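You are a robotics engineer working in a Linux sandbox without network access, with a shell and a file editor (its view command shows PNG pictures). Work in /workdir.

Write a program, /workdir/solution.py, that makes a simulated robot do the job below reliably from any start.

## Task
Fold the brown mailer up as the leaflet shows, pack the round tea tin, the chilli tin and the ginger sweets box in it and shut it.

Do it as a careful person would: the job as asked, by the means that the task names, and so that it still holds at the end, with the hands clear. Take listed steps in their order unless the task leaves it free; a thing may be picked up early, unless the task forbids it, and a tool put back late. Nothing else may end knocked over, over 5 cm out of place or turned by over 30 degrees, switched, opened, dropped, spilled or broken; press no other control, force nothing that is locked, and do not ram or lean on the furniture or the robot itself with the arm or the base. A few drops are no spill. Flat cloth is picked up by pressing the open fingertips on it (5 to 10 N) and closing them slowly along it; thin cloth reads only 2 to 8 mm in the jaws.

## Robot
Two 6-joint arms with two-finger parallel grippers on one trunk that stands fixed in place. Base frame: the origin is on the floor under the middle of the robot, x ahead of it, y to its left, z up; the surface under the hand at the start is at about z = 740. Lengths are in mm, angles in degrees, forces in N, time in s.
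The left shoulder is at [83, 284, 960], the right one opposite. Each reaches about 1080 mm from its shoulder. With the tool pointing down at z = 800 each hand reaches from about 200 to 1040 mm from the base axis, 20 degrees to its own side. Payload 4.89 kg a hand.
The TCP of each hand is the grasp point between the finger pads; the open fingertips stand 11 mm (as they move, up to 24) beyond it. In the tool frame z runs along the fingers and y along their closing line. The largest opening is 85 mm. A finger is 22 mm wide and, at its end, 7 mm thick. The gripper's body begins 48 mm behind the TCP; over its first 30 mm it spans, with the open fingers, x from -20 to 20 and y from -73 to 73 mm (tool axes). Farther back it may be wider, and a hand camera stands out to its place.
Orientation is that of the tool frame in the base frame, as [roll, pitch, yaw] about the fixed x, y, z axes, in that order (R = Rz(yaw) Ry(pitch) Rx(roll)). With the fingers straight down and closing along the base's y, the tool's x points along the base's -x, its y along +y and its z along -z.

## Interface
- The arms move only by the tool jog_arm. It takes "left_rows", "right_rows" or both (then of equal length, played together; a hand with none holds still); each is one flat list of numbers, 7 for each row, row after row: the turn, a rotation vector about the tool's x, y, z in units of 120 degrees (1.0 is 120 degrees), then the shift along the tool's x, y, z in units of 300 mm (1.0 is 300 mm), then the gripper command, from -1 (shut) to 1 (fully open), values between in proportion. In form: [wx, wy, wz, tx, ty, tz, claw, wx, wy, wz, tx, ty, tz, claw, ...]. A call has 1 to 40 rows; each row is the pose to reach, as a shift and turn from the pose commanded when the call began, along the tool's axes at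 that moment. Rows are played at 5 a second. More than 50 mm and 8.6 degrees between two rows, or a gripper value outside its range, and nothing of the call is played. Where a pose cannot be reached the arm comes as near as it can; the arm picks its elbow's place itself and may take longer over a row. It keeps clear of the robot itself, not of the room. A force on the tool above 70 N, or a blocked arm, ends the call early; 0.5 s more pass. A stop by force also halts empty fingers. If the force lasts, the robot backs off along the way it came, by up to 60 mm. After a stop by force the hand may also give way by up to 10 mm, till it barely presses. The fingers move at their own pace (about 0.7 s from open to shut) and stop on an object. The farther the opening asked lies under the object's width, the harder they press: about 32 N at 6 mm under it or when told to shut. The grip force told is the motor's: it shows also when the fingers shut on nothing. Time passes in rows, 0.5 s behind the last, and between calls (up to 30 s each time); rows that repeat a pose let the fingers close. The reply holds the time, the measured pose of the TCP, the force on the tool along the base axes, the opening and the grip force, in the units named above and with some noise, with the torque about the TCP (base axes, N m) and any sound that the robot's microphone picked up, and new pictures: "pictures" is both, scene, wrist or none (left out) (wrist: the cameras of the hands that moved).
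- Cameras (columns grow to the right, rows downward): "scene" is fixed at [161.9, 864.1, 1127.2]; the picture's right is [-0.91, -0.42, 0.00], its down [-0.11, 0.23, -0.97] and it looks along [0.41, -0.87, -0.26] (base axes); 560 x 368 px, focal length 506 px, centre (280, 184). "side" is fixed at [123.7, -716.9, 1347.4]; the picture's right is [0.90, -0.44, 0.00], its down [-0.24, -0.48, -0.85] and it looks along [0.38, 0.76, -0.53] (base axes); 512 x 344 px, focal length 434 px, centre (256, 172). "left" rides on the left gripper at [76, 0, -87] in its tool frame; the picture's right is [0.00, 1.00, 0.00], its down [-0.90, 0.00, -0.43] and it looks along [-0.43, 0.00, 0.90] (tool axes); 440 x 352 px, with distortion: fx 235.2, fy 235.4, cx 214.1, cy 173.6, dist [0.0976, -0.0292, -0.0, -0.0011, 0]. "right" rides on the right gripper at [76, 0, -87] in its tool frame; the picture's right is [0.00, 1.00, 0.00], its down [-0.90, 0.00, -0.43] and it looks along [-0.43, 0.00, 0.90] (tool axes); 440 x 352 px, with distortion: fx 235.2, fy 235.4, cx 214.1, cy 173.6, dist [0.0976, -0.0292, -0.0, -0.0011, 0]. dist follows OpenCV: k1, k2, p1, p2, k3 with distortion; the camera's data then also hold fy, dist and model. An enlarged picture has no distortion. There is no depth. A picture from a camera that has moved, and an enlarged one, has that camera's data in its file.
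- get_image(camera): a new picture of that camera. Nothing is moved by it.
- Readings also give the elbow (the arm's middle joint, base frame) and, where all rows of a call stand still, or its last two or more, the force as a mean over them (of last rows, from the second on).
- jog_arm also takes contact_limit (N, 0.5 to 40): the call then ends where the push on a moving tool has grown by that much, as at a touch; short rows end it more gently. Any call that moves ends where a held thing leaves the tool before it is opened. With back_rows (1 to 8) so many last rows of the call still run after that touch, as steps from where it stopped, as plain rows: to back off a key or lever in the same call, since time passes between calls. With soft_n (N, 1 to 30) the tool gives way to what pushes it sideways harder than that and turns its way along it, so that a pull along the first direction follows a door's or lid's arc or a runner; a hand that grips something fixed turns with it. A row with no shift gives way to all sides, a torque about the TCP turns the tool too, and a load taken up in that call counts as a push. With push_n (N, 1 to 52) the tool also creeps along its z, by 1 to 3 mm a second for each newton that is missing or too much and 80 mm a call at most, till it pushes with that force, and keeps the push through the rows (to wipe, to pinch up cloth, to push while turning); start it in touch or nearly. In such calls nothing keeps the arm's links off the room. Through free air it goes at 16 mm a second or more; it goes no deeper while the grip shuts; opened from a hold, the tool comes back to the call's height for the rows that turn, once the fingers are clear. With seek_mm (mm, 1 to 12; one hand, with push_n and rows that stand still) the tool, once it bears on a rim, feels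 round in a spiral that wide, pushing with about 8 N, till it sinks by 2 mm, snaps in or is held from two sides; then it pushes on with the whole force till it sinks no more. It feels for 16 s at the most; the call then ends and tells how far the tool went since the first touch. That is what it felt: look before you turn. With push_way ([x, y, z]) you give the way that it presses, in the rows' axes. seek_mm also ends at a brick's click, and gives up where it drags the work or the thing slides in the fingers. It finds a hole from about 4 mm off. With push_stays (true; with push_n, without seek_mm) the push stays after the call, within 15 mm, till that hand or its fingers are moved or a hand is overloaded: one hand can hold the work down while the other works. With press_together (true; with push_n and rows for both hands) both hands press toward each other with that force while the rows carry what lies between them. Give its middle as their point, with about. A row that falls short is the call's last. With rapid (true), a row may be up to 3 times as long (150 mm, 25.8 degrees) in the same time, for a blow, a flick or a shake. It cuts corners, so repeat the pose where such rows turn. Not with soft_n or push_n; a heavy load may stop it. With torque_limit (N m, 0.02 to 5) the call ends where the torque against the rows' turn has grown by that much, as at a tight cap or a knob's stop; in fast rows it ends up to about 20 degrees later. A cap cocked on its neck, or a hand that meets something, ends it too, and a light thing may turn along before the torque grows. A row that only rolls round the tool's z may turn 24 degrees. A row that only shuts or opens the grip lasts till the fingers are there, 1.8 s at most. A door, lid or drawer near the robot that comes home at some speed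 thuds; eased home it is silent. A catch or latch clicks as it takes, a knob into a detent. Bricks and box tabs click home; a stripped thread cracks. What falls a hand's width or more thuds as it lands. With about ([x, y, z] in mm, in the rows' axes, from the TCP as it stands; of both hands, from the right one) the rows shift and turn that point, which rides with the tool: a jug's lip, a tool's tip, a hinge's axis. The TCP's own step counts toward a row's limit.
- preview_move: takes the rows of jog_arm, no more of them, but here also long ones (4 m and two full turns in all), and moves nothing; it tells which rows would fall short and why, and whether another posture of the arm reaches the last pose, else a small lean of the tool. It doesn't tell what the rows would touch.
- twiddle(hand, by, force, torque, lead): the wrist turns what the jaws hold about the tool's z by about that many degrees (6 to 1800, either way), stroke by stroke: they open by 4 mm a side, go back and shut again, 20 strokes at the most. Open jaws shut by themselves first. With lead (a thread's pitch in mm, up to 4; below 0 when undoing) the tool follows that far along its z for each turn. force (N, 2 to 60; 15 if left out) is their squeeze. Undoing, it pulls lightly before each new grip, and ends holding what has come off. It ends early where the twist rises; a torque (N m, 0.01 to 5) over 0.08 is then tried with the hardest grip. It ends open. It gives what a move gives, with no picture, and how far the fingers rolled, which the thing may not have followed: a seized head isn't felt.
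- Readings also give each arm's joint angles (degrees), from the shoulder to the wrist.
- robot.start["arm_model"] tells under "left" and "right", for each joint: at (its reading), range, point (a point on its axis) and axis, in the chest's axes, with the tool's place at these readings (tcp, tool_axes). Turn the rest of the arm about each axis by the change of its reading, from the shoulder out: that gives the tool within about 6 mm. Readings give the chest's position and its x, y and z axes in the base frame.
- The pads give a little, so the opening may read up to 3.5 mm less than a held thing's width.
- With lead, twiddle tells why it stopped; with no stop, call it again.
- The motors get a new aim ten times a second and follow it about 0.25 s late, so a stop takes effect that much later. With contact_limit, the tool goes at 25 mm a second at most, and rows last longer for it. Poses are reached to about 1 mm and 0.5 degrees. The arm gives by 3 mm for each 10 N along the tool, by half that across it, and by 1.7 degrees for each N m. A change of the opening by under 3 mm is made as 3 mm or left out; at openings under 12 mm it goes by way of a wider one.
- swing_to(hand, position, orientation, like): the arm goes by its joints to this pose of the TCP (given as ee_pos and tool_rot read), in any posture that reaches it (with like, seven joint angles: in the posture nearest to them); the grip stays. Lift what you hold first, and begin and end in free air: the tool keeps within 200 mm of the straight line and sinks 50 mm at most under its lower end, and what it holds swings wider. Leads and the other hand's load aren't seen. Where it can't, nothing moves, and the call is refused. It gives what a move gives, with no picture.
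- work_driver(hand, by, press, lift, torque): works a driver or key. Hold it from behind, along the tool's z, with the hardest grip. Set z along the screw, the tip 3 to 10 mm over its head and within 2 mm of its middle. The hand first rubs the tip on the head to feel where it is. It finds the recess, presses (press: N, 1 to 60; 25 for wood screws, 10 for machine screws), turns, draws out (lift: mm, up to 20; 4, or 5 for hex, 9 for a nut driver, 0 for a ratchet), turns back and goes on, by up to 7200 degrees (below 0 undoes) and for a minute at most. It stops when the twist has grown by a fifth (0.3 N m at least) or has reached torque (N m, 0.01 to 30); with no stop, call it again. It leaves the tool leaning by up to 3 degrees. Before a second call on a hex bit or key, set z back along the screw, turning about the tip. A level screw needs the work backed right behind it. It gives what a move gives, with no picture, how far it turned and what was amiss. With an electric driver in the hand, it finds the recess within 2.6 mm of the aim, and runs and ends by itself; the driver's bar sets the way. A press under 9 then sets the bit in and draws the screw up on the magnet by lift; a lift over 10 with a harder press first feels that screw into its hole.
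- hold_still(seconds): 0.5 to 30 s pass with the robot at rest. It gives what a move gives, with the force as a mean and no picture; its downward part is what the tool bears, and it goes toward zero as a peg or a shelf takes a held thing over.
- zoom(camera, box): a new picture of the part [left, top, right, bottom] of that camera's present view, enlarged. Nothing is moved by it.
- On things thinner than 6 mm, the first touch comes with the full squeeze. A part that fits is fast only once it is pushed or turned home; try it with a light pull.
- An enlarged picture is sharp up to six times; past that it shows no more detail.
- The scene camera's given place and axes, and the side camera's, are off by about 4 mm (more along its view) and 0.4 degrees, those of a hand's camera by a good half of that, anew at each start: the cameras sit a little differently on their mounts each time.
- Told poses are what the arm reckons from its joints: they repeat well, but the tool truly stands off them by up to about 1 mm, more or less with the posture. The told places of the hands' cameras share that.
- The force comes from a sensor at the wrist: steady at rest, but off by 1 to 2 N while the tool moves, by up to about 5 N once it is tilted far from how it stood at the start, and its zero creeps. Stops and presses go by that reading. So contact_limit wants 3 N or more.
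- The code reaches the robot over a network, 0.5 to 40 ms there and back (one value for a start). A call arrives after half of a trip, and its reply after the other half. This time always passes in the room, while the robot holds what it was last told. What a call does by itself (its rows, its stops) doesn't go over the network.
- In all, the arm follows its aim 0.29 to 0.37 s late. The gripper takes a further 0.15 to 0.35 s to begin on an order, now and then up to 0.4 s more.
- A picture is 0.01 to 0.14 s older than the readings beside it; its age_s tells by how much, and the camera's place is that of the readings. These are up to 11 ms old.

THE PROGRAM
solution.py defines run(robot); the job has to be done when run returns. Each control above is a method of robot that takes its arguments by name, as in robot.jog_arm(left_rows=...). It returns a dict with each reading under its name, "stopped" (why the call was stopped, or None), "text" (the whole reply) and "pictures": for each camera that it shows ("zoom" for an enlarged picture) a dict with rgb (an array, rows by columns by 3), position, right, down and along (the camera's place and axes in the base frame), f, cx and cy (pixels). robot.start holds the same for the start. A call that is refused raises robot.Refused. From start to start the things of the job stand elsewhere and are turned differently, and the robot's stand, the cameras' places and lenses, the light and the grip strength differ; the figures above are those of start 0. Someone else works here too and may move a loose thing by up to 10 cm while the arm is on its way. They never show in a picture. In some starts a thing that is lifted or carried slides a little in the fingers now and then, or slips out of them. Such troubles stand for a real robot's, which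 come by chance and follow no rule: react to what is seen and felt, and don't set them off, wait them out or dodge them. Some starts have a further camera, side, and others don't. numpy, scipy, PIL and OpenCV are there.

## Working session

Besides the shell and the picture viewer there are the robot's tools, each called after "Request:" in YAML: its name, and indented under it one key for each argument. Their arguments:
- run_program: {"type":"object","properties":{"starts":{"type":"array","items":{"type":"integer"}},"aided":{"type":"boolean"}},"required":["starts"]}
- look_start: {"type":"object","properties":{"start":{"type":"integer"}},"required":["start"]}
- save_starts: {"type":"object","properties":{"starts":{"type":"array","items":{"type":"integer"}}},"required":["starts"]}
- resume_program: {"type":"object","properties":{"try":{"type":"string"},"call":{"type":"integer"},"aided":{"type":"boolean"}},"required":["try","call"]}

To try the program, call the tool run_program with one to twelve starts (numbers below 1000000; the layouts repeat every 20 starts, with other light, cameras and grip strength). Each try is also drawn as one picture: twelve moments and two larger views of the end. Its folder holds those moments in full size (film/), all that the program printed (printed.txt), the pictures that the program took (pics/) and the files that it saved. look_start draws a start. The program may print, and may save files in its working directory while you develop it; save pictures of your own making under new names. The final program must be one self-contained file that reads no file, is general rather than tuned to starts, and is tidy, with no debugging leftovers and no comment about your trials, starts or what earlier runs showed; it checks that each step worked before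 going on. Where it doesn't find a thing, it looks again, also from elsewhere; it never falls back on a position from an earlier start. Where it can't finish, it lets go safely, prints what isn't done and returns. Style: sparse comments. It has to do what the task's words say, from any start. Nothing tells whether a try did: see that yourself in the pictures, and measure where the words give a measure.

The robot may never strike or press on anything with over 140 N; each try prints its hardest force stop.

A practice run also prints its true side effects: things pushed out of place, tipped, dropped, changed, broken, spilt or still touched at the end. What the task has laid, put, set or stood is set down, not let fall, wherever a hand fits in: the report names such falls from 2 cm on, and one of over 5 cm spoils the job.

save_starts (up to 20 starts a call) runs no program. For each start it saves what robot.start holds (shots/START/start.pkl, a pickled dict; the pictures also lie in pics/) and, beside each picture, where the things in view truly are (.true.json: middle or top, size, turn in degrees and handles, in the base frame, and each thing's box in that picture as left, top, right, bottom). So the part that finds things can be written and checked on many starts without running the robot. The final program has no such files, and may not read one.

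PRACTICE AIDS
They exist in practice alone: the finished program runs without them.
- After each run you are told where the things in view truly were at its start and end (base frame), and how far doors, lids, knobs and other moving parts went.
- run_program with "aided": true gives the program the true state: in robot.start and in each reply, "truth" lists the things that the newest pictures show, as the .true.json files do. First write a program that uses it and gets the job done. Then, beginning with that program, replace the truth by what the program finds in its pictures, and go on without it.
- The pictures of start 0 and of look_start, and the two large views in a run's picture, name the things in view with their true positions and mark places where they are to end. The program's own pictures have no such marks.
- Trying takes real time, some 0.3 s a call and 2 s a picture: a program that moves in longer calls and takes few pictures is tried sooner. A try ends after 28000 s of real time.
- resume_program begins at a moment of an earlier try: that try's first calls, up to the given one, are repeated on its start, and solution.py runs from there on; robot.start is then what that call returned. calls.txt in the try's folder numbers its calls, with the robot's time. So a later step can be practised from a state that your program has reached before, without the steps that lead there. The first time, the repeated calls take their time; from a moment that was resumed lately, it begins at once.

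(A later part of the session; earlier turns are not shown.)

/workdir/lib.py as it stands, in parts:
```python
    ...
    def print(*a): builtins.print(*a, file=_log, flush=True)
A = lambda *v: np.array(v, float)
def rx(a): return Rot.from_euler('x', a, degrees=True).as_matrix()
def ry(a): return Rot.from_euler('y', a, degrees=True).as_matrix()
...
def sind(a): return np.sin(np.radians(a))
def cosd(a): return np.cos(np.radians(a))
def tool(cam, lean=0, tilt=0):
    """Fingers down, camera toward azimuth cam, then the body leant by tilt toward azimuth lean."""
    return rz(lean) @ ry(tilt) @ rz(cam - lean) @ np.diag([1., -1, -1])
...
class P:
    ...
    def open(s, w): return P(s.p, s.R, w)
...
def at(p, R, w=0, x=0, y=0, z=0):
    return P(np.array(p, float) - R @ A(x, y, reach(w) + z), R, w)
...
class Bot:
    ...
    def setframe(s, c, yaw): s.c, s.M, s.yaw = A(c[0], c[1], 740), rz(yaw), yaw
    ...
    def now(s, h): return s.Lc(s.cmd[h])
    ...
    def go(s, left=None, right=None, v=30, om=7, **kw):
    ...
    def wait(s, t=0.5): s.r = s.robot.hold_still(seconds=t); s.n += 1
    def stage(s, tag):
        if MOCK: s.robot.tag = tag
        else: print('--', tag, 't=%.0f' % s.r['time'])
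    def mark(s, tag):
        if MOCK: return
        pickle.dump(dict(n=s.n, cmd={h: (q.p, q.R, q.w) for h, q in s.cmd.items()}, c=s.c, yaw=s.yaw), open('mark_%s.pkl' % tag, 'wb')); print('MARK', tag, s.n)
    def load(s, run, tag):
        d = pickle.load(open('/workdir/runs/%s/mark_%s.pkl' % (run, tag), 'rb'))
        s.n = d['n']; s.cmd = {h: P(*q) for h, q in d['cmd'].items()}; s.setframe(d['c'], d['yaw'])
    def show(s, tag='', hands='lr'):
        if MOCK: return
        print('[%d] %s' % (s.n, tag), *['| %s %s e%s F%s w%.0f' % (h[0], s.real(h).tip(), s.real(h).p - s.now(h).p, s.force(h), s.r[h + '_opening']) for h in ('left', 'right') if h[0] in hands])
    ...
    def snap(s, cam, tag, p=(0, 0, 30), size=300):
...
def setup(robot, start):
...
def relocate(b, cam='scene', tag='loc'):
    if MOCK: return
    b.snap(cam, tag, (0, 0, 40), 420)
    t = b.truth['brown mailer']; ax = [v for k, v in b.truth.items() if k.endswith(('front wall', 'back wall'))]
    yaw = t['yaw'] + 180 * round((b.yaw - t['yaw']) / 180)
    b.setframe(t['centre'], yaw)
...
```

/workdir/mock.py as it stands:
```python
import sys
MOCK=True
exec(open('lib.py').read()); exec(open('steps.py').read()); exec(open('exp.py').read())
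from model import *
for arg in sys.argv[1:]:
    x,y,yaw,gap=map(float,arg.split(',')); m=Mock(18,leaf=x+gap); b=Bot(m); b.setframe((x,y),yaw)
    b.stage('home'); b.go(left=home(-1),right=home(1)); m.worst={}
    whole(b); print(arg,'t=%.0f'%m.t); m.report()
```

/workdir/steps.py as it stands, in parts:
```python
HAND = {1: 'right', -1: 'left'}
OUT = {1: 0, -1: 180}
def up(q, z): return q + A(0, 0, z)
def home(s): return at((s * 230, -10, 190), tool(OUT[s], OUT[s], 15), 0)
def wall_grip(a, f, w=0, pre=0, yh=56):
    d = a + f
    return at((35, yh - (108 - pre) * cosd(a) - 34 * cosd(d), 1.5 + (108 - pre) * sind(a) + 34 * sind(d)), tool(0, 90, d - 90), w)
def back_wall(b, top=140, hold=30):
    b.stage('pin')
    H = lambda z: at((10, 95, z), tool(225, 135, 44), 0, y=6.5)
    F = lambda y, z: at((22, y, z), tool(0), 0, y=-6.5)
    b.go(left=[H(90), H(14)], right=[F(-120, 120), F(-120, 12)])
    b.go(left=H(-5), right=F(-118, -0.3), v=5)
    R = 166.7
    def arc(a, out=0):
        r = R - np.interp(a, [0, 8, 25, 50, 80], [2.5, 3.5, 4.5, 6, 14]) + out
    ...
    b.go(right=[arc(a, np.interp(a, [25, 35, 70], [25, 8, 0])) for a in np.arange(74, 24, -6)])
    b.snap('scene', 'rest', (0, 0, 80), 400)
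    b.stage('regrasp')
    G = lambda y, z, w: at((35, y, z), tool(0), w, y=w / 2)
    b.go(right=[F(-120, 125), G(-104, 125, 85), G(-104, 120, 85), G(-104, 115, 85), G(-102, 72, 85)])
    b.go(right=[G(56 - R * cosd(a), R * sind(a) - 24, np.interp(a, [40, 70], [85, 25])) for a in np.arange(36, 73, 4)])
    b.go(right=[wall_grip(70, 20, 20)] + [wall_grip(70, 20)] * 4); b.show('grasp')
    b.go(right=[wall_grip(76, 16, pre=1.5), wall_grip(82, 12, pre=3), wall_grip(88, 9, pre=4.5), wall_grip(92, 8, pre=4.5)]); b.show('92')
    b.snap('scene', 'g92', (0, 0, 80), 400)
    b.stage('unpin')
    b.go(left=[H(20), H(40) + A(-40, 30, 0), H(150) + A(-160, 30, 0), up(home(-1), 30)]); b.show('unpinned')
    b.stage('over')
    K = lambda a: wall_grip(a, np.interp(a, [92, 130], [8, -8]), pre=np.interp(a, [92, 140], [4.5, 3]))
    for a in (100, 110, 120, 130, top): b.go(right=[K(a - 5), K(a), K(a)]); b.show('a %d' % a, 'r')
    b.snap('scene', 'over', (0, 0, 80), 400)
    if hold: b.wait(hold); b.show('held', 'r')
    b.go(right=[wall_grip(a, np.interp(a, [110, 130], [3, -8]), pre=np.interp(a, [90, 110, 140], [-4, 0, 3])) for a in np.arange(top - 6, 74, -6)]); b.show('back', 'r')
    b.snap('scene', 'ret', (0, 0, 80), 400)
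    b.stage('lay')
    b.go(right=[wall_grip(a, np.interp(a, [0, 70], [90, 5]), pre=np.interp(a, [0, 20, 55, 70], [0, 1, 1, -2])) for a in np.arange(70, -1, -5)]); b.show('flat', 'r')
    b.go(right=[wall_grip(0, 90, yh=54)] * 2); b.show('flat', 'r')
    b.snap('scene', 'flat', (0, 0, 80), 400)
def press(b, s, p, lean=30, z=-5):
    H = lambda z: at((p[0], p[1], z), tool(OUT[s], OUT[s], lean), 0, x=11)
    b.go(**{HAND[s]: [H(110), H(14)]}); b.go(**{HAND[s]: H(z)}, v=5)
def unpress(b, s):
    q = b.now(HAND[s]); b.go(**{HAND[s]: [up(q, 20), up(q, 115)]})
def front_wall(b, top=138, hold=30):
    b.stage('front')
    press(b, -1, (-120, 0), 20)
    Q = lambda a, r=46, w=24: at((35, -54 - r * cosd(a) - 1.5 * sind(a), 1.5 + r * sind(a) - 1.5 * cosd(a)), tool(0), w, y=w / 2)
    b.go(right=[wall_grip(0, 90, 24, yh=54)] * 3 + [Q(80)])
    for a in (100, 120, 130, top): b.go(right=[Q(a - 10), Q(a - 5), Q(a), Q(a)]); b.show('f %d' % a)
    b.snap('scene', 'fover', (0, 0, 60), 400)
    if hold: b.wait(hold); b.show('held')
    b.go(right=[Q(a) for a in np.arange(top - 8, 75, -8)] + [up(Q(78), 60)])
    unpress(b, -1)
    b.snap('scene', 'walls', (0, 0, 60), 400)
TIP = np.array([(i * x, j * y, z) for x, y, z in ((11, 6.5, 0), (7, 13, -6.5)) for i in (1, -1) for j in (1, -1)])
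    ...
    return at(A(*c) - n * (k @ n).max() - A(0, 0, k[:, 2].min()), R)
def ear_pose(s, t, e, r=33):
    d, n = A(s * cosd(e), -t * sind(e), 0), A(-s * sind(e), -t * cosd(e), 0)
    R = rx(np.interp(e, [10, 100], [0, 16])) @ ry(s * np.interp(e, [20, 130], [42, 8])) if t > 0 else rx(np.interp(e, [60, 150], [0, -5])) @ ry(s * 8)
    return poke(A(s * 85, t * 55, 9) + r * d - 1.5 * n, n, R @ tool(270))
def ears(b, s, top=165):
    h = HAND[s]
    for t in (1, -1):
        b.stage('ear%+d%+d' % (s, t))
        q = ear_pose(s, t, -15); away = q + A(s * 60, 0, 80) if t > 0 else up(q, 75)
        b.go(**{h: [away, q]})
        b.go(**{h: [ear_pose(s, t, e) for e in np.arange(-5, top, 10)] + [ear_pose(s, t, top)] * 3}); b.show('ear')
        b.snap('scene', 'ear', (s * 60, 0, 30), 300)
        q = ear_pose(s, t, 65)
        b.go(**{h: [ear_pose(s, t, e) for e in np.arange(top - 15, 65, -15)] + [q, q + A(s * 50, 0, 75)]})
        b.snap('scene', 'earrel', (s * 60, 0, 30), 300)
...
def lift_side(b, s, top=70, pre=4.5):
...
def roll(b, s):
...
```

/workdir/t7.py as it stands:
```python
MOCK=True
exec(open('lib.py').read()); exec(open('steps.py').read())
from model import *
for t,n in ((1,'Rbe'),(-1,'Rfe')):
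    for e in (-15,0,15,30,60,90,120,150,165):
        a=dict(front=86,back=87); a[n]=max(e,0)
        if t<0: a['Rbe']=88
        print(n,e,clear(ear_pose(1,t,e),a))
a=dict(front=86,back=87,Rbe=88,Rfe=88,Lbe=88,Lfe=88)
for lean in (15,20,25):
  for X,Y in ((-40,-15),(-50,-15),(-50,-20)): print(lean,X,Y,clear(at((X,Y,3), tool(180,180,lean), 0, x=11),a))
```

```bash
cd /workdir && python3 - <<'E'
s=open('steps.py').read()
s=s.replace("ry(s * np.interp(e, [20, 130], [42, 8])) if t > 0 else rx(np.interp(e, [60, 150], [0, -5])) @ ry(s * 8)","ry(s * np.interp(e, [35, 130], [45, 8])) if t > 0 else rx(np.interp(e, [0, 90], [4, 0])) @ ry(s * 8)")
s=s.replace("def ear_pose(s, t, e, r=33):\n","def ear_pose(s, t, e):\n    r = np.interp(e, [30, 60], [38, 33])\n")
s=s.replace("rx(np.interp(e, [10, 100], [0, 16]))","rx(np.interp(e, [10, 100], [0, 19]))")
s=s.replace("def press(b, s, p, lean=30, z=-5):\n    H = lambda z: at((p[0], p[1], z), tool(OUT[s], OUT[s], lean), 0, x=11)","def press(b, s, p, lean=30, w=0, z=-5):\n    H = lambda z: at((p[0], p[1], z), tool(OUT[s], OUT[s], lean), w, x=11)")
s=s.replace("b.go(**{HAND[s]: [up(q, 20), up(q, 115)]})","w = q.w + 8 if q.w else 0; b.go(**{HAND[s]: [up(q, 20).open(w), up(q, 115).open(w)]})")
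s=s.replace("press(b, -1, (-120, 0), 20)","press(b, -1, (-140, 0), 20, 60)")
s+='''def carry(b, c, yaw):
    b.stage('carry'); q = b.now('right'); b.setframe(c, yaw)
    b.go(right=[up(q, 1), q, q], v=15, om=4)
'''
s=s.replace("away = q + A(s * 60, 0, 80) if t > 0 else up(q, 75)\n        b.go(**{h: [away, q]})","away = [q + A(s * 50, -70, 90), q + A(s * 50, 0, 70)] if t > 0 else [up(q, 75)]\n        b.go(**{h: away + [q]})")
s=s.replace("[q, q + A(s * 50, 0, 75)]","[q, q + A(s * 50, 0, 75)]")
open('steps.py','w').write(s)
E
cat > exp.py <<'E'
def whole(b):
    b.go(left=home(-1), right=home(1))
    back_wall(b); carry(b, (450, -100), -90); b.mark('back'); front_wall(b); b.mark('walls')
    relocate(b)
    b.stage('hold'); press(b, 1, (140, 0), 25, 60); b.go(left=home(-1)); ears(b, -1); unpress(b, 1); b.go(right=home(1), left=home(-1)); b.mark('lears')
    relocate(b)
    b.stage('hold'); press(b, -1, (-48, -10), 17); ears(b, 1); b.mark('rears')
    if MOCK: lift_side(b, 1); b.mark('rlift'); roll(b, 1)
def run(robot):
    b = setup(robot, 18); whole(b)
E
python3 mock.py 460,-147,-88,325 340,-60,-90,290; python3 t7.py | head -9
```

```text
460,-147,-88,325 t=209
   unpin      pair 38 hand/hand
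   ear+1+1    pair 29 hand/hand
   ear+1-1    pair 29 hand/hand
   roll+1     pair 18 hand/hand
340,-60,-90,290 t=210
   pin        trunk 169 r
   unpin      pair 38 hand/hand
   ear+1+1    pair 29 hand/hand
   ear+1-1    pair 29 hand/hand
   roll+1     pair 18 hand/hand
Rbe -15 {'table': 9.0, 'Rbe': 6.6, 'Rwing': 7.7}
Rbe 0 {'table': 9.0, 'Rbe': -0.7, 'Rwing': 11.8, 'Rout': 6.1}
Rbe 15 {'table': 9.0, 'Rbe': 0.1, 'Rout': 6.0, 'Rtop': 9.8}
Rbe 30 {'table': 9.0, 'Rbe': 0.1, 'Rout': 6.0, 'Rtop': 10.3}
Rbe 60 {'table': 9.0, 'Rbe': -0.1, 'Rout': 6.0}
Rbe 90 {'table': 9.0, 'base': 10.7, 'Rbe': 0.0, 'Rout': 6.0}
Rbe 120 {'table': 9.0, 'base': 6.0, 'Rbe': 0.1, 'Rout': 6.2}
Rbe 150 {'table': 9.0, 'base': 6.0, 'Rbe': -0.1}
Rbe 165 {'table': 9.0, 'base': 6.0, 'back': 8.6, 'lid': 9.3, 'Rbe': -0.2, 'Rwing': 8.7}
```

```bash
cd /workdir && sed -i 's/press(b, -1, (-48, -10), 17)/press(b, -1, (-50, -9), 22)/' exp.py
```

```text
(no output)
```

Request:
run_program:
  starts: [18]

```text
start 18: the program crashed; ended at 125 s after 39 calls; force stops 0; side effects: none; picture: runs/022_start18/film.png
truly, at the start (base frame, mm): brown mailer middle [460.0, -147.0, 741.0], turned -88.0 degrees; round tea tin middle [468.0, 153.0, 751.0], turned 128.0 degrees; brown mailer inside top [464.0, -147.0, 743.0], turned -88.0 degrees; chilli tin middle [572.0, 208.0, 752.0], turned 128.0 degrees; ginger sweets box middle [619.0, 106.0, 750.0], turned -68.0 degrees; brown mailer right back ear middle [546.0, -253.0, 741.0], turned to 0.0 degrees (shut 90.0, open 0.0); brown mailer right lid wing middle [629.0, -240.0, 741.0], turned to 0.0 degrees (shut 90.0, open 0.0); brown mailer right outer wall middle [464.0, -265.0, 741.0], turned to -0.0 degrees (shut 90.0, open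 0.0); brown mailer right wall top middle [465.0, -298.0, 741.0], turned to 0.0 degrees (shut 90.0, open 0.0); brown mailer right inner wall middle [467.0, -330.0, 741.0], turned to 0.0 degrees (shut 90.0, open 0.0); brown mailer back wall middle [543.0, -144.0, 741.0], turned to -0.0 degrees (shut 90.0, open 0.0); brown mailer lid middle [625.0, -141.0, 741.0], turned to -0.0 degrees (shut 90.0, open 0.0); brown mailer right front ear middle [382.0, -259.0, 741.0], turned to -0.0 degrees (shut 90.0, open 0.0); brown mailer tuck flap middle [703.0, -138.0, 741.0], turned to -0.0 degrees (shut 90.0, open 0.0); brown mailer front wall middle [377.0, -150.0, 741.0], turned to 0.0 degrees (shut 90.0, open 0.0); mailer leaflet middle [864.0, -226.0, 873.0], turned -85.0 degrees
truly, at the end (base frame, mm): brown mailer middle [455.0, -100.0, 742.0], turned -89.0 degrees; round tea tin middle [468.0, 153.0, 751.0], turned 128.0 degrees; brown mailer inside top [459.0, -100.0, 743.0], turned -89.0 degrees; chilli tin middle [572.0, 208.0, 752.0], turned 128.0 degrees; ginger sweets box middle [619.0, 106.0, 750.0], turned -68.0 degrees; brown mailer left lid wing middle [543.0, 1.0, 847.0], turned to 0.2 degrees (shut 90.0, open 0.0); brown mailer front wall middle [394.0, -101.0, 770.0], turned to 76.5 degrees (shut 90.0, open 0.0); brown mailer left front ear middle [389.0, 7.0, 768.0], turned to -6.4 degrees (shut 90.0, open 0.0); brown mailer left back ear middle [516.0, 11.0, 768.0], turned to 0.0 degrees (shut 90.0, open 0.0); brown mailer right front ear middle [397.0, -210.0, 769.0], turned to 0.0 degrees (shut 90.0, open 0.0); brown mailer left wall top middle [451.0, 51.0, 742.0], turned to 1.0 degrees (shut 90.0, open 0.0); brown mailer left outer wall middle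 [452.0, 18.0, 742.0], turned to -0.0 degrees (shut 90.0, open 0.0); brown mailer left inner wall middle [450.0, 83.0, 742.0], turned to 0.0 degrees (shut 90.0, open 0.0); brown mailer lid middle [546.0, -97.0, 847.0], turned to 0.3 degrees (shut 90.0, open 0.0); brown mailer back wall middle [519.0, -98.0, 770.0], turned to 70.7 degrees (shut 90.0, open 0.0); brown mailer right outer wall middle [458.0, -218.0, 742.0], turned to 0.2 degrees (shut 90.0, open 0.0)
truly, parts that move: brown mailer right back ear turns from 90 (shut) to 0 (open) degrees: 0 at the start, -0.8 to 0.3 on the way, 0.1 at the end; brown mailer right lid wing turns from 90 (shut) to 0 (open) degrees: 0 at the start, 0 to 0.2 on the way, 0.2 at the end; brown mailer right outer wall turns from 90 (shut) to 0 (open) degrees: -0 at the start, -2.1 to 1.5 on the way, 0.2 at the end; brown mailer right wall top turns from 90 (shut) to 0 (open) degrees: 0 at the start, 0 to 0 on the way, -0 at the end; brown mailer right inner wall turns from 90 (shut) to 0 (open) degrees: 0 at the start, 0 to 0 on the way, 0 at the end; brown mailer back wall turns from 90 (shut) to 0 (open) degrees: -0 at the start, -0 to 137.9 on the way, 70.7 at the end; brown mailer lid turns from 90 (shut) to 0 (open) degrees: -0 at the start, -0 to 2.4 on the way, 0.3 at the end; brown mailer right front ear turns from 90 (shut) to 0 (open) degrees: -0 at the start, -0 to -0 on the way, 0 at the end
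Traceback (most recent call last):
  File "solution.py", line 7, in run
    g['run'](robot)
    ~~~~~~~~^^^^^^^
  File "exp.py", line 10, in run
    b = setup(robot, 18); whole(b)
                          ~~~~~^^^
  File "exp.py", line 4, in whole
    relocate(b)
    ~~~~~~~~^^^
  File "lib.py", line 120, in relocate
    t = b.truth['brown mailer']; ax = [v for k, v in b.truth.items() if k.endswith(('front wall', 'back wall'))]
        ~~~~~~~^^^^^^^^^^^^^^^^
KeyError: 'brown mailer'
```

```bash
cd /workdir && ./L && ./M 4 0.75
```

```text
/workdir/runs/022_start18
-- pin t=4
-- lift t=9
[4] pre | l [13.8 92.2 6.3] e[0.5 0.5 6.8] F[-2.0 -4.7 15.6] w0 | r [22.3 -118.5 0.1] e[0.2 -1.7 0.4] F[0.9 -3.2 0.4] w0
[5] up | l [13.6 94.0 6.2] e[0.2 2.2 6.7] F[-0.2 -0.4 14.2] w0 | r [22.2 20.7 153.1] e[0.2 -0.3 3.0] F[0.8 -3.0 7.9] w0
   <7 rest> 
-- regrasp t=18
[10] grasp | l [13.7 94.2 6.2] e[0.2 2.4 6.7] F[1.0 -0.5 14.4] w0 | r [35.0 18.3 137.1] e[0.0 -0.7 0.3] F[0.1 -1.8 1.1] w3
[11] 92 | l [13.6 94.1 6.1] e[0.2 2.3 6.6] F[1.5 -0.8 14.5] w0 | r [34.9 65.1 142.9] e[-0.1 -0.3 4.6] F[-1.3 -1.5 12.6] w3
   <12 g92> 
-- unpin t=27
[13] unpinned | l [-230.0 -10.0 220.0] e[-0.1 -0.1 -0.0] F[-0.4 -0.4 -0.5] w0 | r [34.8 65.6 142.9] e[-0.2 0.2 4.6] F[0.6 -0.6 11.6] w3
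-- over t=32
[14] a 100 | r [35.0 83.1 140.8] e[0.0 0.6 4.3] F[1.5 0.0 11.7] w3
[15] a 110 | r [35.0 105.0 135.5] e[0.0 1.7 4.4] F[-1.9 2.2 12.9] w3
[16] a 120 | r [35.0 125.0 126.8] e[0.1 1.9 4.6] F[-0.3 5.0 13.0] w3
[17] a 130 | r [34.8 142.4 113.3] e[-0.2 1.2 2.8] F[0.5 4.2 7.9] w3
[18] a 140 | r [34.9 160.4 98.2] e[-0.1 1.4 3.9] F[-1.4 4.7 12.5] w3
   <19 over> 
[20] held | r [35.1 160.3 98.0] e[0.1 1.3 3.7] F[-1.4 4.1 12.0] w3
[21] back | r [35.4 32.2 146.0] e[0.4 -0.2 0.6] F[0.5 -0.5 -0.9] w3
   <22 ret> 
-- lay t=71
[23] flat | r [35.3 -51.4 36.1] e[0.3 0.4 0.8] F[-0.2 -0.2 1.7] w3
[24] flat | r [35.2 -53.6 35.4] e[0.2 0.2 0.1] F[-0.6 0.1 1.2] w3
   <25 flat> 
-- carry t=76
MARK back 26
-- front t=78
[30] f 100 | l [-129.6 1.0 6.4] e[0.3 1.0 7.3] F[-1.4 -2.3 19.7] w62 | r [35.0 -36.3 46.9] e[-0.1 -0.8 -0.2] F[1.7 -3.3 0.2] w24
[31] f 120 | l [-129.4 1.6 6.3] e[0.4 1.5 7.2] F[-1.6 -0.7 19.8] w62 | r [35.7 -21.5 42.2] e[0.6 -1.1 0.1] F[1.8 -4.6 0.1] w24
[32] f 130 | l [-129.3 1.7 6.3] e[0.5 1.6 7.2] F[-1.6 -0.3 19.8] w62 | r [35.5 -14.2 38.2] e[0.5 -0.6 0.5] F[1.6 -4.3 1.3] w24
[33] f 138 | l [-129.3 1.7 6.3] e[0.5 1.7 7.2] F[-1.3 -0.2 19.8] w62 | r [35.3 -9.3 34.7] e[0.3 -0.5 1.3] F[2.4 -2.4 5.3] w24
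   <34 fover> 
[35] held | l [-129.4 1.7 6.3] e[0.4 1.7 7.2] F[-1.7 0.0 20.0] w62 | r [35.1 -9.1 34.5] e[0.1 -0.3 1.1] F[1.1 -2.1 4.4] w24
   <38 walls> 
MARK walls 38
   <39 loc> 
```

View /workdir/v/m.png

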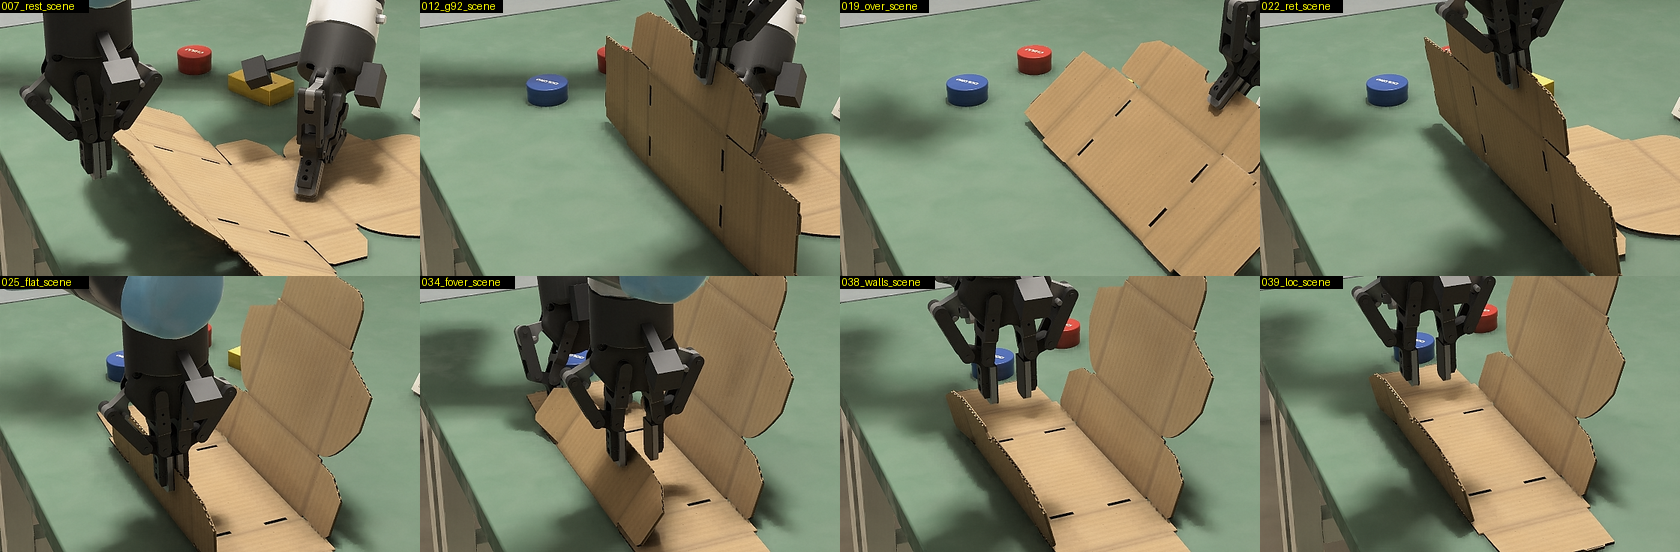

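```bash
cd /workdir && for r in runs/01[0-8]_start18; do echo == $r; cat $r/log.txt $r/printed.txt 2>/dev/null | grep -E "held|<.*(over|rel|rest)" | cut -c1-170 | head -24; done
```

```text
== runs/010_start18
== runs/011_start18
   <14 rel> box [1.1 2.0 1.0] yaw 1 tilt 0, Router 1
   <20 rel> box [1.1 2.0 1.0] yaw 1 tilt 0, Router 1
   <24 rel> box [1.1 2.0 1.0] yaw 1 tilt 0, Router 1
   <28 rel> box [1.1 3.0 1.0] yaw 1 tilt 0, Router 1
   <32 rel> box [1.1 3.0 1.0] yaw 1 tilt 0, Router 1
   <34 rel> box [1.1 3.0 1.0] yaw 1 tilt 0, Router 1
== runs/012_start18
== runs/013_start18
   <18 rel> box [0.3 7.0 1.0] yaw 1 tilt 0
== runs/014_start18
   <17 rel> box [-1.0 0.0 1.0] yaw -0 tilt 0, Rfront ear 30
   <22 rel> box [-1.0 0.0 1.0] yaw -0 tilt 0, Rfront ear 44
   <26 rel> box [0.0 1.0 1.0] yaw -0 tilt 0, Rfront ear 55
   <30 rel> box [0.0 1.0 1.0] yaw -0 tilt 0, Rfront ear 73
   <32 rel> box [0.0 1.0 1.0] yaw -0 tilt 0, Rfront ear 74
   <47 rel> box [0.0 1.0 1.0] yaw -0 tilt 0, Rfront ear 67, Rinner -1, Router 1, Rtop -1
== runs/015_start18
   <9 rel> box [0.0 0.0 1.0] yaw -0 tilt 0, Rfront ear 49
   <13 rel> box [0.0 0.0 1.0] yaw -0 tilt 0, Rfront ear 52
[15] held | r [90.9 -78.4 43.6] e[0.7 -0.4 0.4] F[1.2 0.1 0.0] w0
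   <18 rel> box [0.0 0.0 1.0] yaw -0 tilt 0, Rfront ear 57
   <22 rel> box [0.0 0.0 1.0] yaw -0 tilt 0, Rfront ear 78
[24] held | r [60.1 -78.3 24.0] e[-0.2 -0.3 0.2] F[1.1 0.2 0.4] w0
   <27 rel> box [0.0 0.0 1.0] yaw -0 tilt 0, Rfront ear 89
   <31 rel> box [0.0 0.0 1.0] yaw -0 tilt 0, Rfront ear 93
   <35 rel> box [0.0 0.0 1.0] yaw -0 tilt 0, Rfront ear 98
   <37 rel30> box [0.0 0.0 1.0] yaw -0 tilt 0, Rfront ear 98
   <41 rel> box [0.0 0.0 1.0] yaw -0 tilt 0, Rfront ear 75
   <45 rel> box [0.0 0.0 1.0] yaw -0 tilt 0, Rfront ear 33
== runs/016_start18
  [17] ['stopped in row 5 (left hand): the held thing left the tool']
   <19 rel> box [0.0 0.0 2.0] yaw -0 tilt 0, back -1, Router 1, tuck flap 1
   <20 rel> box [0.0 0.0 2.0] yaw -0 tilt 0, back -1, Router 1, tuck flap 1
  [38] ['stopped in row 3 (left hand): the held thing left the tool']
== runs/017_start18
   <17 rel> box [0.3 9.0 27.0] yaw -0 tilt 28, back 27, front 1, Louter 1, Router 1
   <18 rel> box [0.3 9.0 27.0] yaw -0 tilt 28, back 27, front 1, Louter 1, Router 1
== runs/018_start18
   <6 rest> box [0.4 10.0 29.0] yaw -0 tilt 30, back 30, front 12, Router 2
   <25 over> box [0.0 1.0 2.0] yaw 0 tilt 0, back 27, front 46, Rinner 1, Rtop -1
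   <28 rel> box [0.0 1.0 2.0] yaw 0 tilt 0, back 27, front 46, Rinner 1, Rtop -1
   <32 over> box [1.2 5.0 1.0] yaw -1 tilt 0, back 27, front 146, Lfront ear -17, Rfront ear -17, Rinner 1, Rtop -1
   <35 rel> box [1.2 5.0 2.0] yaw -1 tilt 0, back 27, front 77, Lfront ear -7, Rfront ear -7, Rinner 1, Rtop -1
```

```bash
cd /workdir && tail -3 runs/022_start18/calls.txt && cat > exp.py <<'E'
def run(robot):
    b = setup(robot, 18); b.load('022_start18', 'walls')
    b.setframe((455, -100), -89)
    press(b, -1, (-140, 0), 20, 60)
    Q = lambda a, r=48: at((35, -54 - r * cosd(a) - 1.5 * sind(a), 1.5 + r * sind(a) - 1.5 * cosd(a)), tool(0, 270, 8), 0, y=-6.5)
    look = lambda t: b.snap('scene', t, (0, -40, 30), 220)
    b.go(right=[up(Q(60), 60), Q(60)]); look('start')
    def cyc(top, hold, n=1):
        for i in range(n):
            b.go(right=[Q(a) for a in np.arange(70, top, 8)] + [Q(top)] * 2)
            if i == n - 1: b.show('top %d' % top, 'r'); look('top')
            for _ in range(hold // 30): b.wait(30); b.show('held', 'r')
            if hold: look('held')
            b.go(right=[Q(a) for a in np.arange(top - 8, 62, -8)] + [Q(60)])
        look('rel')
    cyc(134, 120); b.wait(30); look('later'); cyc(134, 0, 5); cyc(150, 0); cyc(150, 30); cyc(165, 0); cyc(165, 30)
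E
```

```text
37 124.9 s jog_arm
38 125.0 s zoom
39 125.1 s zoom
```

Request:
resume_program:
  try: "022_start18"
  call: 38
  aided: true

```text
start 18: the program ran to its end; ended at 402 s after 47 calls; force stops 0; side effects: parcel left side is still touched; picture: runs/023_start18/film.png
truly, at the start (base frame, mm): brown mailer middle [460.0, -147.0, 741.0], turned -88.0 degrees; round tea tin middle [468.0, 153.0, 751.0], turned 128.0 degrees; brown mailer inside top [464.0, -147.0, 743.0], turned -88.0 degrees; chilli tin middle [572.0, 208.0, 752.0], turned 128.0 degrees; ginger sweets box middle [619.0, 106.0, 750.0], turned -68.0 degrees; brown mailer right back ear middle [546.0, -253.0, 741.0], turned to 0.0 degrees (shut 90.0, open 0.0); brown mailer right lid wing middle [629.0, -240.0, 741.0], turned to 0.0 degrees (shut 90.0, open 0.0); brown mailer right outer wall middle [464.0, -265.0, 741.0], turned to -0.0 degrees (shut 90.0, open 0.0); brown mailer right wall top middle [465.0, -298.0, 741.0], turned to 0.0 degrees (shut 90.0, open 0.0); brown mailer right inner wall middle [467.0, -330.0, 741.0], turned to 0.0 degrees (shut 90.0, open 0.0); brown mailer back wall middle [543.0, -144.0, 741.0], turned to -0.0 degrees (shut 90.0, open 0.0); brown mailer lid middle [625.0, -141.0, 741.0], turned to -0.0 degrees (shut 90.0, open 0.0); brown mailer right front ear middle [382.0, -259.0, 741.0], turned to -0.0 degrees (shut 90.0, open 0.0); brown mailer tuck flap middle [703.0, -138.0, 741.0], turned to -0.0 degrees (shut 90.0, open 0.0); brown mailer front wall middle [377.0, -150.0, 741.0], turned to 0.0 degrees (shut 90.0, open 0.0); mailer leaflet middle [864.0, -226.0, 873.0], turned -85.0 degrees
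truly, at the end (base frame, mm): brown mailer middle [458.0, -100.0, 741.0], turned -88.0 degrees; round tea tin middle [468.0, 153.0, 751.0], turned 128.0 degrees; brown mailer inside top [462.0, -99.0, 743.0], turned -88.0 degrees; chilli tin middle [572.0, 208.0, 752.0], turned 128.0 degrees; ginger sweets box middle [619.0, 106.0, 750.0], turned -68.0 degrees; brown mailer left wall top middle [452.0, 51.0, 741.0], turned to 1.1 degrees (shut 90.0, open 0.0); brown mailer left outer wall middle [453.0, 18.0, 741.0], turned to -0.1 degrees (shut 90.0, open 0.0); brown mailer left inner wall middle [451.0, 83.0, 742.0], turned to -0.0 degrees (shut 90.0, open 0.0); brown mailer front wall middle [406.0, -101.0, 771.0], turned to 94.9 degrees (shut 90.0, open 0.0); brown mailer left back ear middle [517.0, 11.0, 768.0], turned to -0.0 degrees (shut 90.0, open 0.0); brown mailer left front ear middle [388.0, 2.0, 771.0], turned to -36.3 degrees (shut 90.0, open 0.0); brown mailer right front ear middle [396.0, -206.0, 771.0], turned to -36.3 degrees (shut 90.0, open 0.0); brown mailer left lid wing middle [545.0, 2.0, 847.0], turned to 0.1 degrees (shut 90.0, open 0.0); brown mailer right outer wall middle [462.0, -218.0, 742.0], turned to 0.0 degrees (shut 90.0, open 0.0); brown mailer back wall middle [521.0, -97.0, 770.0], turned to 70.7 degrees (shut 90.0, open 0.0); brown mailer right wall top middle [463.0, -250.0, 742.0], turned to 0.0 degrees (shut 90.0, open 0.0)
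truly, parts that move: brown mailer right back ear turns from 90 (shut) to 0 (open) degrees: 0 at the start, -0.8 to 0.3 on the way, 0 at the end; brown mailer right lid wing turns from 90 (shut) to 0 (open) degrees: 0 at the start, 0 to 0.2 on the way, 0.2 at the end; brown mailer right outer wall turns from 90 (shut) to 0 (open) degrees: -0 at the start, -2.1 to 1.5 on the way, 0 at the end; brown mailer right wall top turns from 90 (shut) to 0 (open) degrees: 0 at the start, 0 to 0 on the way, 0 at the end; brown mailer right inner wall turns from 90 (shut) to 0 (open) degrees: 0 at the start, 0 to 0 on the way, 0 at the end; brown mailer back wall turns from 90 (shut) to 0 (open) degrees: -0 at the start, -0 to 137.9 on the way, 70.7 at the end; brown mailer lid turns from 90 (shut) to 0 (open) degrees: -0 at the start, -0 to 2.4 on the way, 0.3 at the end; brown mailer right front ear turns from 90 (shut) to 0 (open) degrees: -0 at the start, -64.5 to -0 on the way, -36.3 at the end
```

```bash
cd /workdir && ./L | cut -c1-200
```

```text
/workdir/runs/023_start18
   <42 start> box [0.0 0.0 1.0] yaw 0 tilt 0, back 71, front 76, Lfront ear -6, Ltop 1
[43] top 134 | r [35.0 -28.3 36.8] e[0.1 -0.1 0.6] F[1.3 -3.1 2.3] w0
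   <44 top> box [0.0 0.0 1.0] yaw 1 tilt 0, back 71, front 130, Lfront ear -17, Ltop 1
[45] held | r [34.8 -28.6 36.6] e[-0.2 -0.4 0.4] F[0.9 -1.9 2.3] w0
[46] held | r [34.8 -28.6 36.6] e[-0.2 -0.4 0.4] F[0.5 -2.6 2.1] w0
[47] held | r [34.8 -28.6 36.6] e[-0.2 -0.4 0.4] F[0.6 -2.3 2.1] w0
[48] held | r [34.8 -28.6 36.6] e[-0.2 -0.4 0.4] F[0.3 -2.2 2.0] w0
   <49 held> box [0.0 1.0 1.0] yaw 1 tilt 0, back 71, front 130, Lfront ear -16, Ltop 1
   <51 rel> box [0.0 1.0 1.0] yaw 1 tilt 0, back 71, front 77, Lfront ear -6, Ltop 1
   <53 later> box [0.0 1.0 1.0] yaw 1 tilt 0, back 71, front 77, Lfront ear -6, Ltop 1
[62] top 134 | r [35.1 -28.5 37.2] e[0.2 -0.3 1.0] F[0.1 -1.9 1.4] w0
   <63 top> box [0.0 2.0 1.0] yaw 1 tilt 0, back 71, front 129, Lfront ear -16, Ltop 1
   <65 rel> box [0.0 2.0 1.0] yaw 1 tilt 0, back 71, front 77, Lfront ear -6, Ltop 1
[66] top 150 | r [34.8 -20.7 29.5] e[-0.1 -1.0 3.6] F[1.2 -4.7 9.6] w0
   <67 top> box [0.0 2.0 1.0] yaw 1 tilt 0, back 71, front 142, Lfront ear -24, Ltop 1, Rfront ear -7
   <69 rel> box [0.0 2.0 1.0] yaw 1 tilt 0, back 71, front 80, Lfront ear -9, Ltop 1, Rfront ear -1
[70] top 150 | r [35.1 -20.8 29.3] e[0.2 -1.1 3.4] F[0.4 -4.8 8.9] w0
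   <71 top> box [0.0 2.0 1.0] yaw 1 tilt 0, back 71, front 141, Lfront ear -24, Ltop 1, Rfront ear -7
[72] held | r [35.0 -20.0 28.4] e[0.1 -0.4 2.5] F[0.2 -2.8 5.5] w0
   <73 held> box [0.0 2.0 1.0] yaw 1 tilt 0, back 71, front 143, Lfront ear -25, Ltop 1, Rfront ear -14
   <75 rel> box [0.0 2.0 1.0] yaw 1 tilt 0, back 71, front 86, Lfront ear -12, Ltop 1, Rfront ear -1
[76] top 165 | r [34.9 -16.5 24.8] e[-0.0 -2.1 10.3] F[3.3 -13.6 28.2] w0
   <77 top> box [0.0 2.0 1.0] yaw 1 tilt 0, back 71, front 148, Lfront ear -27, Ltop 1, Rfront ear -19
   <79 rel> box [0.0 2.0 1.0] yaw 1 tilt 0, back 71, front 87, Lfront ear -12, Ltop 1, Rfront ear -9
[80] top 165 | r [34.7 -16.7 23.9] e[-0.2 -2.2 9.4] F[3.7 -12.5 25.8] w0
   <81 top> box [0.1 3.0 1.0] yaw 1 tilt 0, back 71, front 149, Lfront ear -28, Ltop 1, Rfront ear -23
[82] held | r [34.5 -13.8 17.9] e[-0.4 0.6 3.4] F[1.2 -1.6 8.1] w0
   <83 held> box [0.1 3.0 1.0] yaw 1 tilt 0, back 71, front 158, Lfront ear -64, Ltop 1, Rfront ear -64
   <85 rel> box [0.1 3.0 1.0] yaw 1 tilt 0, back 71, front 95, Lfront ear -36, Ltop 1, Rfront ear -36
```

```bash
cd /workdir && python3 - <<'E'
s=open('steps.py').read()
i=s.index('def front_wall'); j=s.index('TIP = ')
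s=s[:i]+s[j:]
s=s.replace("def back_wall(b, top=140, hold=30):","def back_wall(b, top=136, hold=0):")
s=s.replace("    for a in (100, 110, 120, 130, top): b.go(right=[K(a - 5), K(a), K(a)]); b.show('a %d' % a, 'r')\n","    b.go(right=[K(a) for a in np.arange(96, top, 5)] + [K(top)] * 3); b.show('a %d' % top, 'r')\n")
s=s.replace("    b.snap('scene', 'ret', (0, 0, 80), 400)\n","").replace("    b.snap('scene', 'g92', (0, 0, 80), 400)\n","")
s+='''def wall_push(t, a, r, tilt):
    """Shut fingers against the outside of the back (t = 1) or front (t = -1) wall, folded by a."""
    R = tool(0, 90 * t, tilt); n = A(0, -t * sind(a), cosd(a)); k = TIP @ R.T
    return at(A(30, t * (54 + r * cosd(a)), 1.5 + r * sind(a)) - n * (1.5 + (k @ n).max()), R)
def overfold(b, top=150, hold=30):
    b.stage('backpush')
    b.go(right=[wall_grip(0, 90, 30, yh=54)] * 3 + [wall_grip(0, 90, 30, yh=54) + A(0, -15, 70)])
    press(b, -1, (-140, 0), 25, 60)
    B = lambda a, r=50: wall_push(1, a, r, np.interp(a, [95, 140], [38, 8]))
    b.go(right=[at((30, -20, 260), tool(0)), at((30, 200, 250), tool(0)), wall_push(1, 48, 205, 10), wall_push(1, 62, 200, 20), wall_push(1, 76, 200, 30), B(90, 200), B(92, 125), B(95)])
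    b.snap('scene', 'behind', (0, 0, 80), 400)
    b.go(right=[B(a) for a in np.arange(100, top, 8)] + [B(top)] * 2); b.show('top')
    b.wait(hold); b.show('held'); b.snap('scene', 'bover', (0, 0, 60), 400)
    b.go(right=[B(a) for a in np.arange(top - 8, 90, -8)] + [B(85) + A(0, 15, 0), B(85, 150) + A(0, 25, 0), at((30, 120, 260), tool(0))])
    b.stage('frontpush')
    F = lambda a, r=50: wall_push(-1, a, r, 5)
    b.go(right=[at((30, -40, 260), tool(0)), at((30, -125, 100), tool(0)), at((30, -125, 18), tool(0))] + [F(a) + A(0, -6, -10) for a in (45, 55)] + [F(a) for a in np.arange(70, top, 8)] + [F(top)] * 2); b.show('top')
    b.wait(hold); b.show('held'); b.snap('scene', 'fover', (0, 0, 60), 400)
    b.go(right=[F(a) for a in np.arange(top - 8, 68, -8)] + [up(F(70), 50)])
    unpress(b, -1)
    b.snap('scene', 'walls', (0, 0, 60), 400)
def grip_front(b):
    G = lambda w, z=0: wall_grip(0, 90, w, yh=54) + A(0, 0, z)
    b.go(right=[G(30, 65)] * 2 + [G(30)] + [G(0)] * 5); b.show('grip', 'r')
def drop_front(b):
    G = lambda w, z=0: wall_grip(0, 90, w, yh=54) + A(0, 0, z)
    b.go(right=[G(30)] * 4 + [G(30, 65), home(1)])
'''
s=s.replace("q = ear_pose(s, t, -15);","q = ear_pose(s, t, -25);").replace("np.arange(-5, top, 10)","np.arange(-15, top, 10)")
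open('steps.py','w').write(s)
E
cat > exp.py <<'E'
def whole(b):
    b.go(left=home(-1), right=home(1))
    back_wall(b); b.mark('back'); overfold(b); b.mark('walls')
    grip_front(b); carry(b, (450, -100), -90); drop_front(b); b.mark('carried')
    relocate(b)
    b.stage('hold'); press(b, 1, (140, 0), 25, 60); b.go(left=home(-1)); ears(b, -1); unpress(b, 1); b.go(right=home(1), left=home(-1)); b.mark('lears')
    relocate(b)
    b.stage('hold'); press(b, -1, (-50, -9), 22); ears(b, 1); b.mark('rears')
    if MOCK: lift_side(b, 1); b.mark('rlift'); roll(b, 1)
def run(robot):
    b = setup(robot, 18); whole(b)
E
python3 - <<'E'
s=open('/workdir/lib.py').read()
s=s.replace("    b.snap(cam, tag, (0, 0, 40), 420)\n","    b.snap(cam, tag, (0, 0, 40), 420)\n    if 'brown mailer' not in b.truth: print('no truth'); return\n")
open('/workdir/lib.py','w').write(s)
E
python3 mock.py 460,-147,-88,325 340,-60,-90,290 480,-60,-116,325
```

```text
460,-147,-88,325 t=229
   unpin      pair 38 hand/hand
   ear+1+1    pair 41 hand/hand
   ear+1-1    pair 42 hand/hand
   roll+1     pair 31 hand/hand
340,-60,-90,290 t=229
   pin        trunk 169 r
   unpin      pair 38 hand/hand
   ear+1+1    pair 41 hand/hand
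   ear+1-1    pair 42 hand/hand
   roll+1     pair 31 hand/hand
480,-60,-116,325 t=230
   unpin      pair 38 hand/hand
   ear+1+1    pair 41 hand/hand
   ear+1-1    pair 42 hand/hand
   roll+1     pair 31 hand/hand
```

Request:
run_program:
  starts: [18]
  aided: true

```text
start 18: the program ran to its end; ended at 206 s after 65 calls; force stops 0; side effects: parcel is still touched; picture: runs/024_start18/film.png
truly, at the start (base frame, mm): brown mailer middle [460.0, -147.0, 741.0], turned -88.0 degrees; round tea tin middle [468.0, 153.0, 751.0], turned 128.0 degrees; brown mailer inside top [464.0, -147.0, 743.0], turned -88.0 degrees; chilli tin middle [572.0, 208.0, 752.0], turned 128.0 degrees; ginger sweets box middle [619.0, 106.0, 750.0], turned -68.0 degrees; brown mailer right back ear middle [546.0, -253.0, 741.0], turned to 0.0 degrees (shut 90.0, open 0.0); brown mailer right lid wing middle [629.0, -240.0, 741.0], turned to 0.0 degrees (shut 90.0, open 0.0); brown mailer right outer wall middle [464.0, -265.0, 741.0], turned to -0.0 degrees (shut 90.0, open 0.0); brown mailer right wall top middle [465.0, -298.0, 741.0], turned to 0.0 degrees (shut 90.0, open 0.0); brown mailer right inner wall middle [467.0, -330.0, 741.0], turned to 0.0 degrees (shut 90.0, open 0.0); brown mailer back wall middle [543.0, -144.0, 741.0], turned to -0.0 degrees (shut 90.0, open 0.0); brown mailer lid middle [625.0, -141.0, 741.0], turned to -0.0 degrees (shut 90.0, open 0.0); brown mailer right front ear middle [382.0, -259.0, 741.0], turned to -0.0 degrees (shut 90.0, open 0.0); brown mailer tuck flap middle [703.0, -138.0, 741.0], turned to -0.0 degrees (shut 90.0, open 0.0); brown mailer front wall middle [377.0, -150.0, 741.0], turned to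 0.0 degrees (shut 90.0, open 0.0); mailer leaflet middle [864.0, -226.0, 873.0], turned -85.0 degrees
truly, at the end (base frame, mm): brown mailer middle [461.0, -148.0, 741.0], turned -88.0 degrees; round tea tin middle [468.0, 153.0, 751.0], turned 128.0 degrees; brown mailer inside top [465.0, -148.0, 743.0], turned -88.0 degrees; chilli tin middle [572.0, 208.0, 752.0], turned 128.0 degrees; ginger sweets box middle [619.0, 106.0, 750.0], turned -68.0 degrees; brown mailer left outer wall middle [457.0, -30.0, 741.0], turned to 0.0 degrees (shut 90.0, open 0.0); brown mailer front wall middle [378.0, -151.0, 742.0], turned to 0.0 degrees (shut 90.0, open 0.0); brown mailer left front ear middle [375.0, -42.0, 742.0], turned to 0.0 degrees (shut 90.0, open 0.0); brown mailer left wall top middle [456.0, 3.0, 742.0], turned to 0.9 degrees (shut 90.0, open 0.0); brown mailer back wall middle [545.0, -145.0, 741.0], turned to 0.0 degrees (shut 90.0, open 0.0); brown mailer left back ear middle [539.0, -36.0, 742.0], turned to 0.1 degrees (shut 90.0, open 0.0); brown mailer right inner wall middle [467.0, -331.0, 742.0], turned to -0.0 degrees (shut 90.0, open 0.0); brown mailer right wall top middle [466.0, -299.0, 742.0], turned to 1.0 degrees (shut 90.0, open 0.0); brown mailer right outer wall middle [465.0, -266.0, 741.0], turned to 0.0 degrees (shut 90.0, open 0.0); brown mailer right front ear middle [383.0, -259.0, 742.0], turned to 0.0 degrees (shut 90.0, open 0.0); brown mailer left inner wall middle [454.0, 35.0, 742.0], turned to -0.0 degrees (shut 90.0, open 0.0)
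truly, parts that move: brown mailer right back ear turns from 90 (shut) to 0 (open) degrees: 0 at the start, 0 to 0.1 on the way, 0.1 at the end; brown mailer right lid wing turns from 90 (shut) to 0 (open) degrees: 0 at the start, 0 to 0.1 on the way, 0.1 at the end; brown mailer right outer wall turns from 90 (shut) to 0 (open) degrees: -0 at the start, -0.1 to -0 on the way, 0 at the end; brown mailer right wall top turns from 90 (shut) to 0 (open) degrees: 0 at the start, 0 to 1 on the way, 1 at the end; brown mailer right inner wall turns from 90 (shut) to 0 (open) degrees: 0 at the start, 0 to 0 on the way, -0 at the end; brown mailer back wall turns from 90 (shut) to 0 (open) degrees: -0 at the start, -0 to -0 on the way, 0 at the end; brown mailer lid turns from 90 (shut) to 0 (open) degrees: -0 at the start, -0 to 0.1 on the way, 0 at the end; brown mailer right front ear turns from 90 (shut) to 0 (open) degrees: -0 at the start, -0 to -0 on the way, 0 at the end
```

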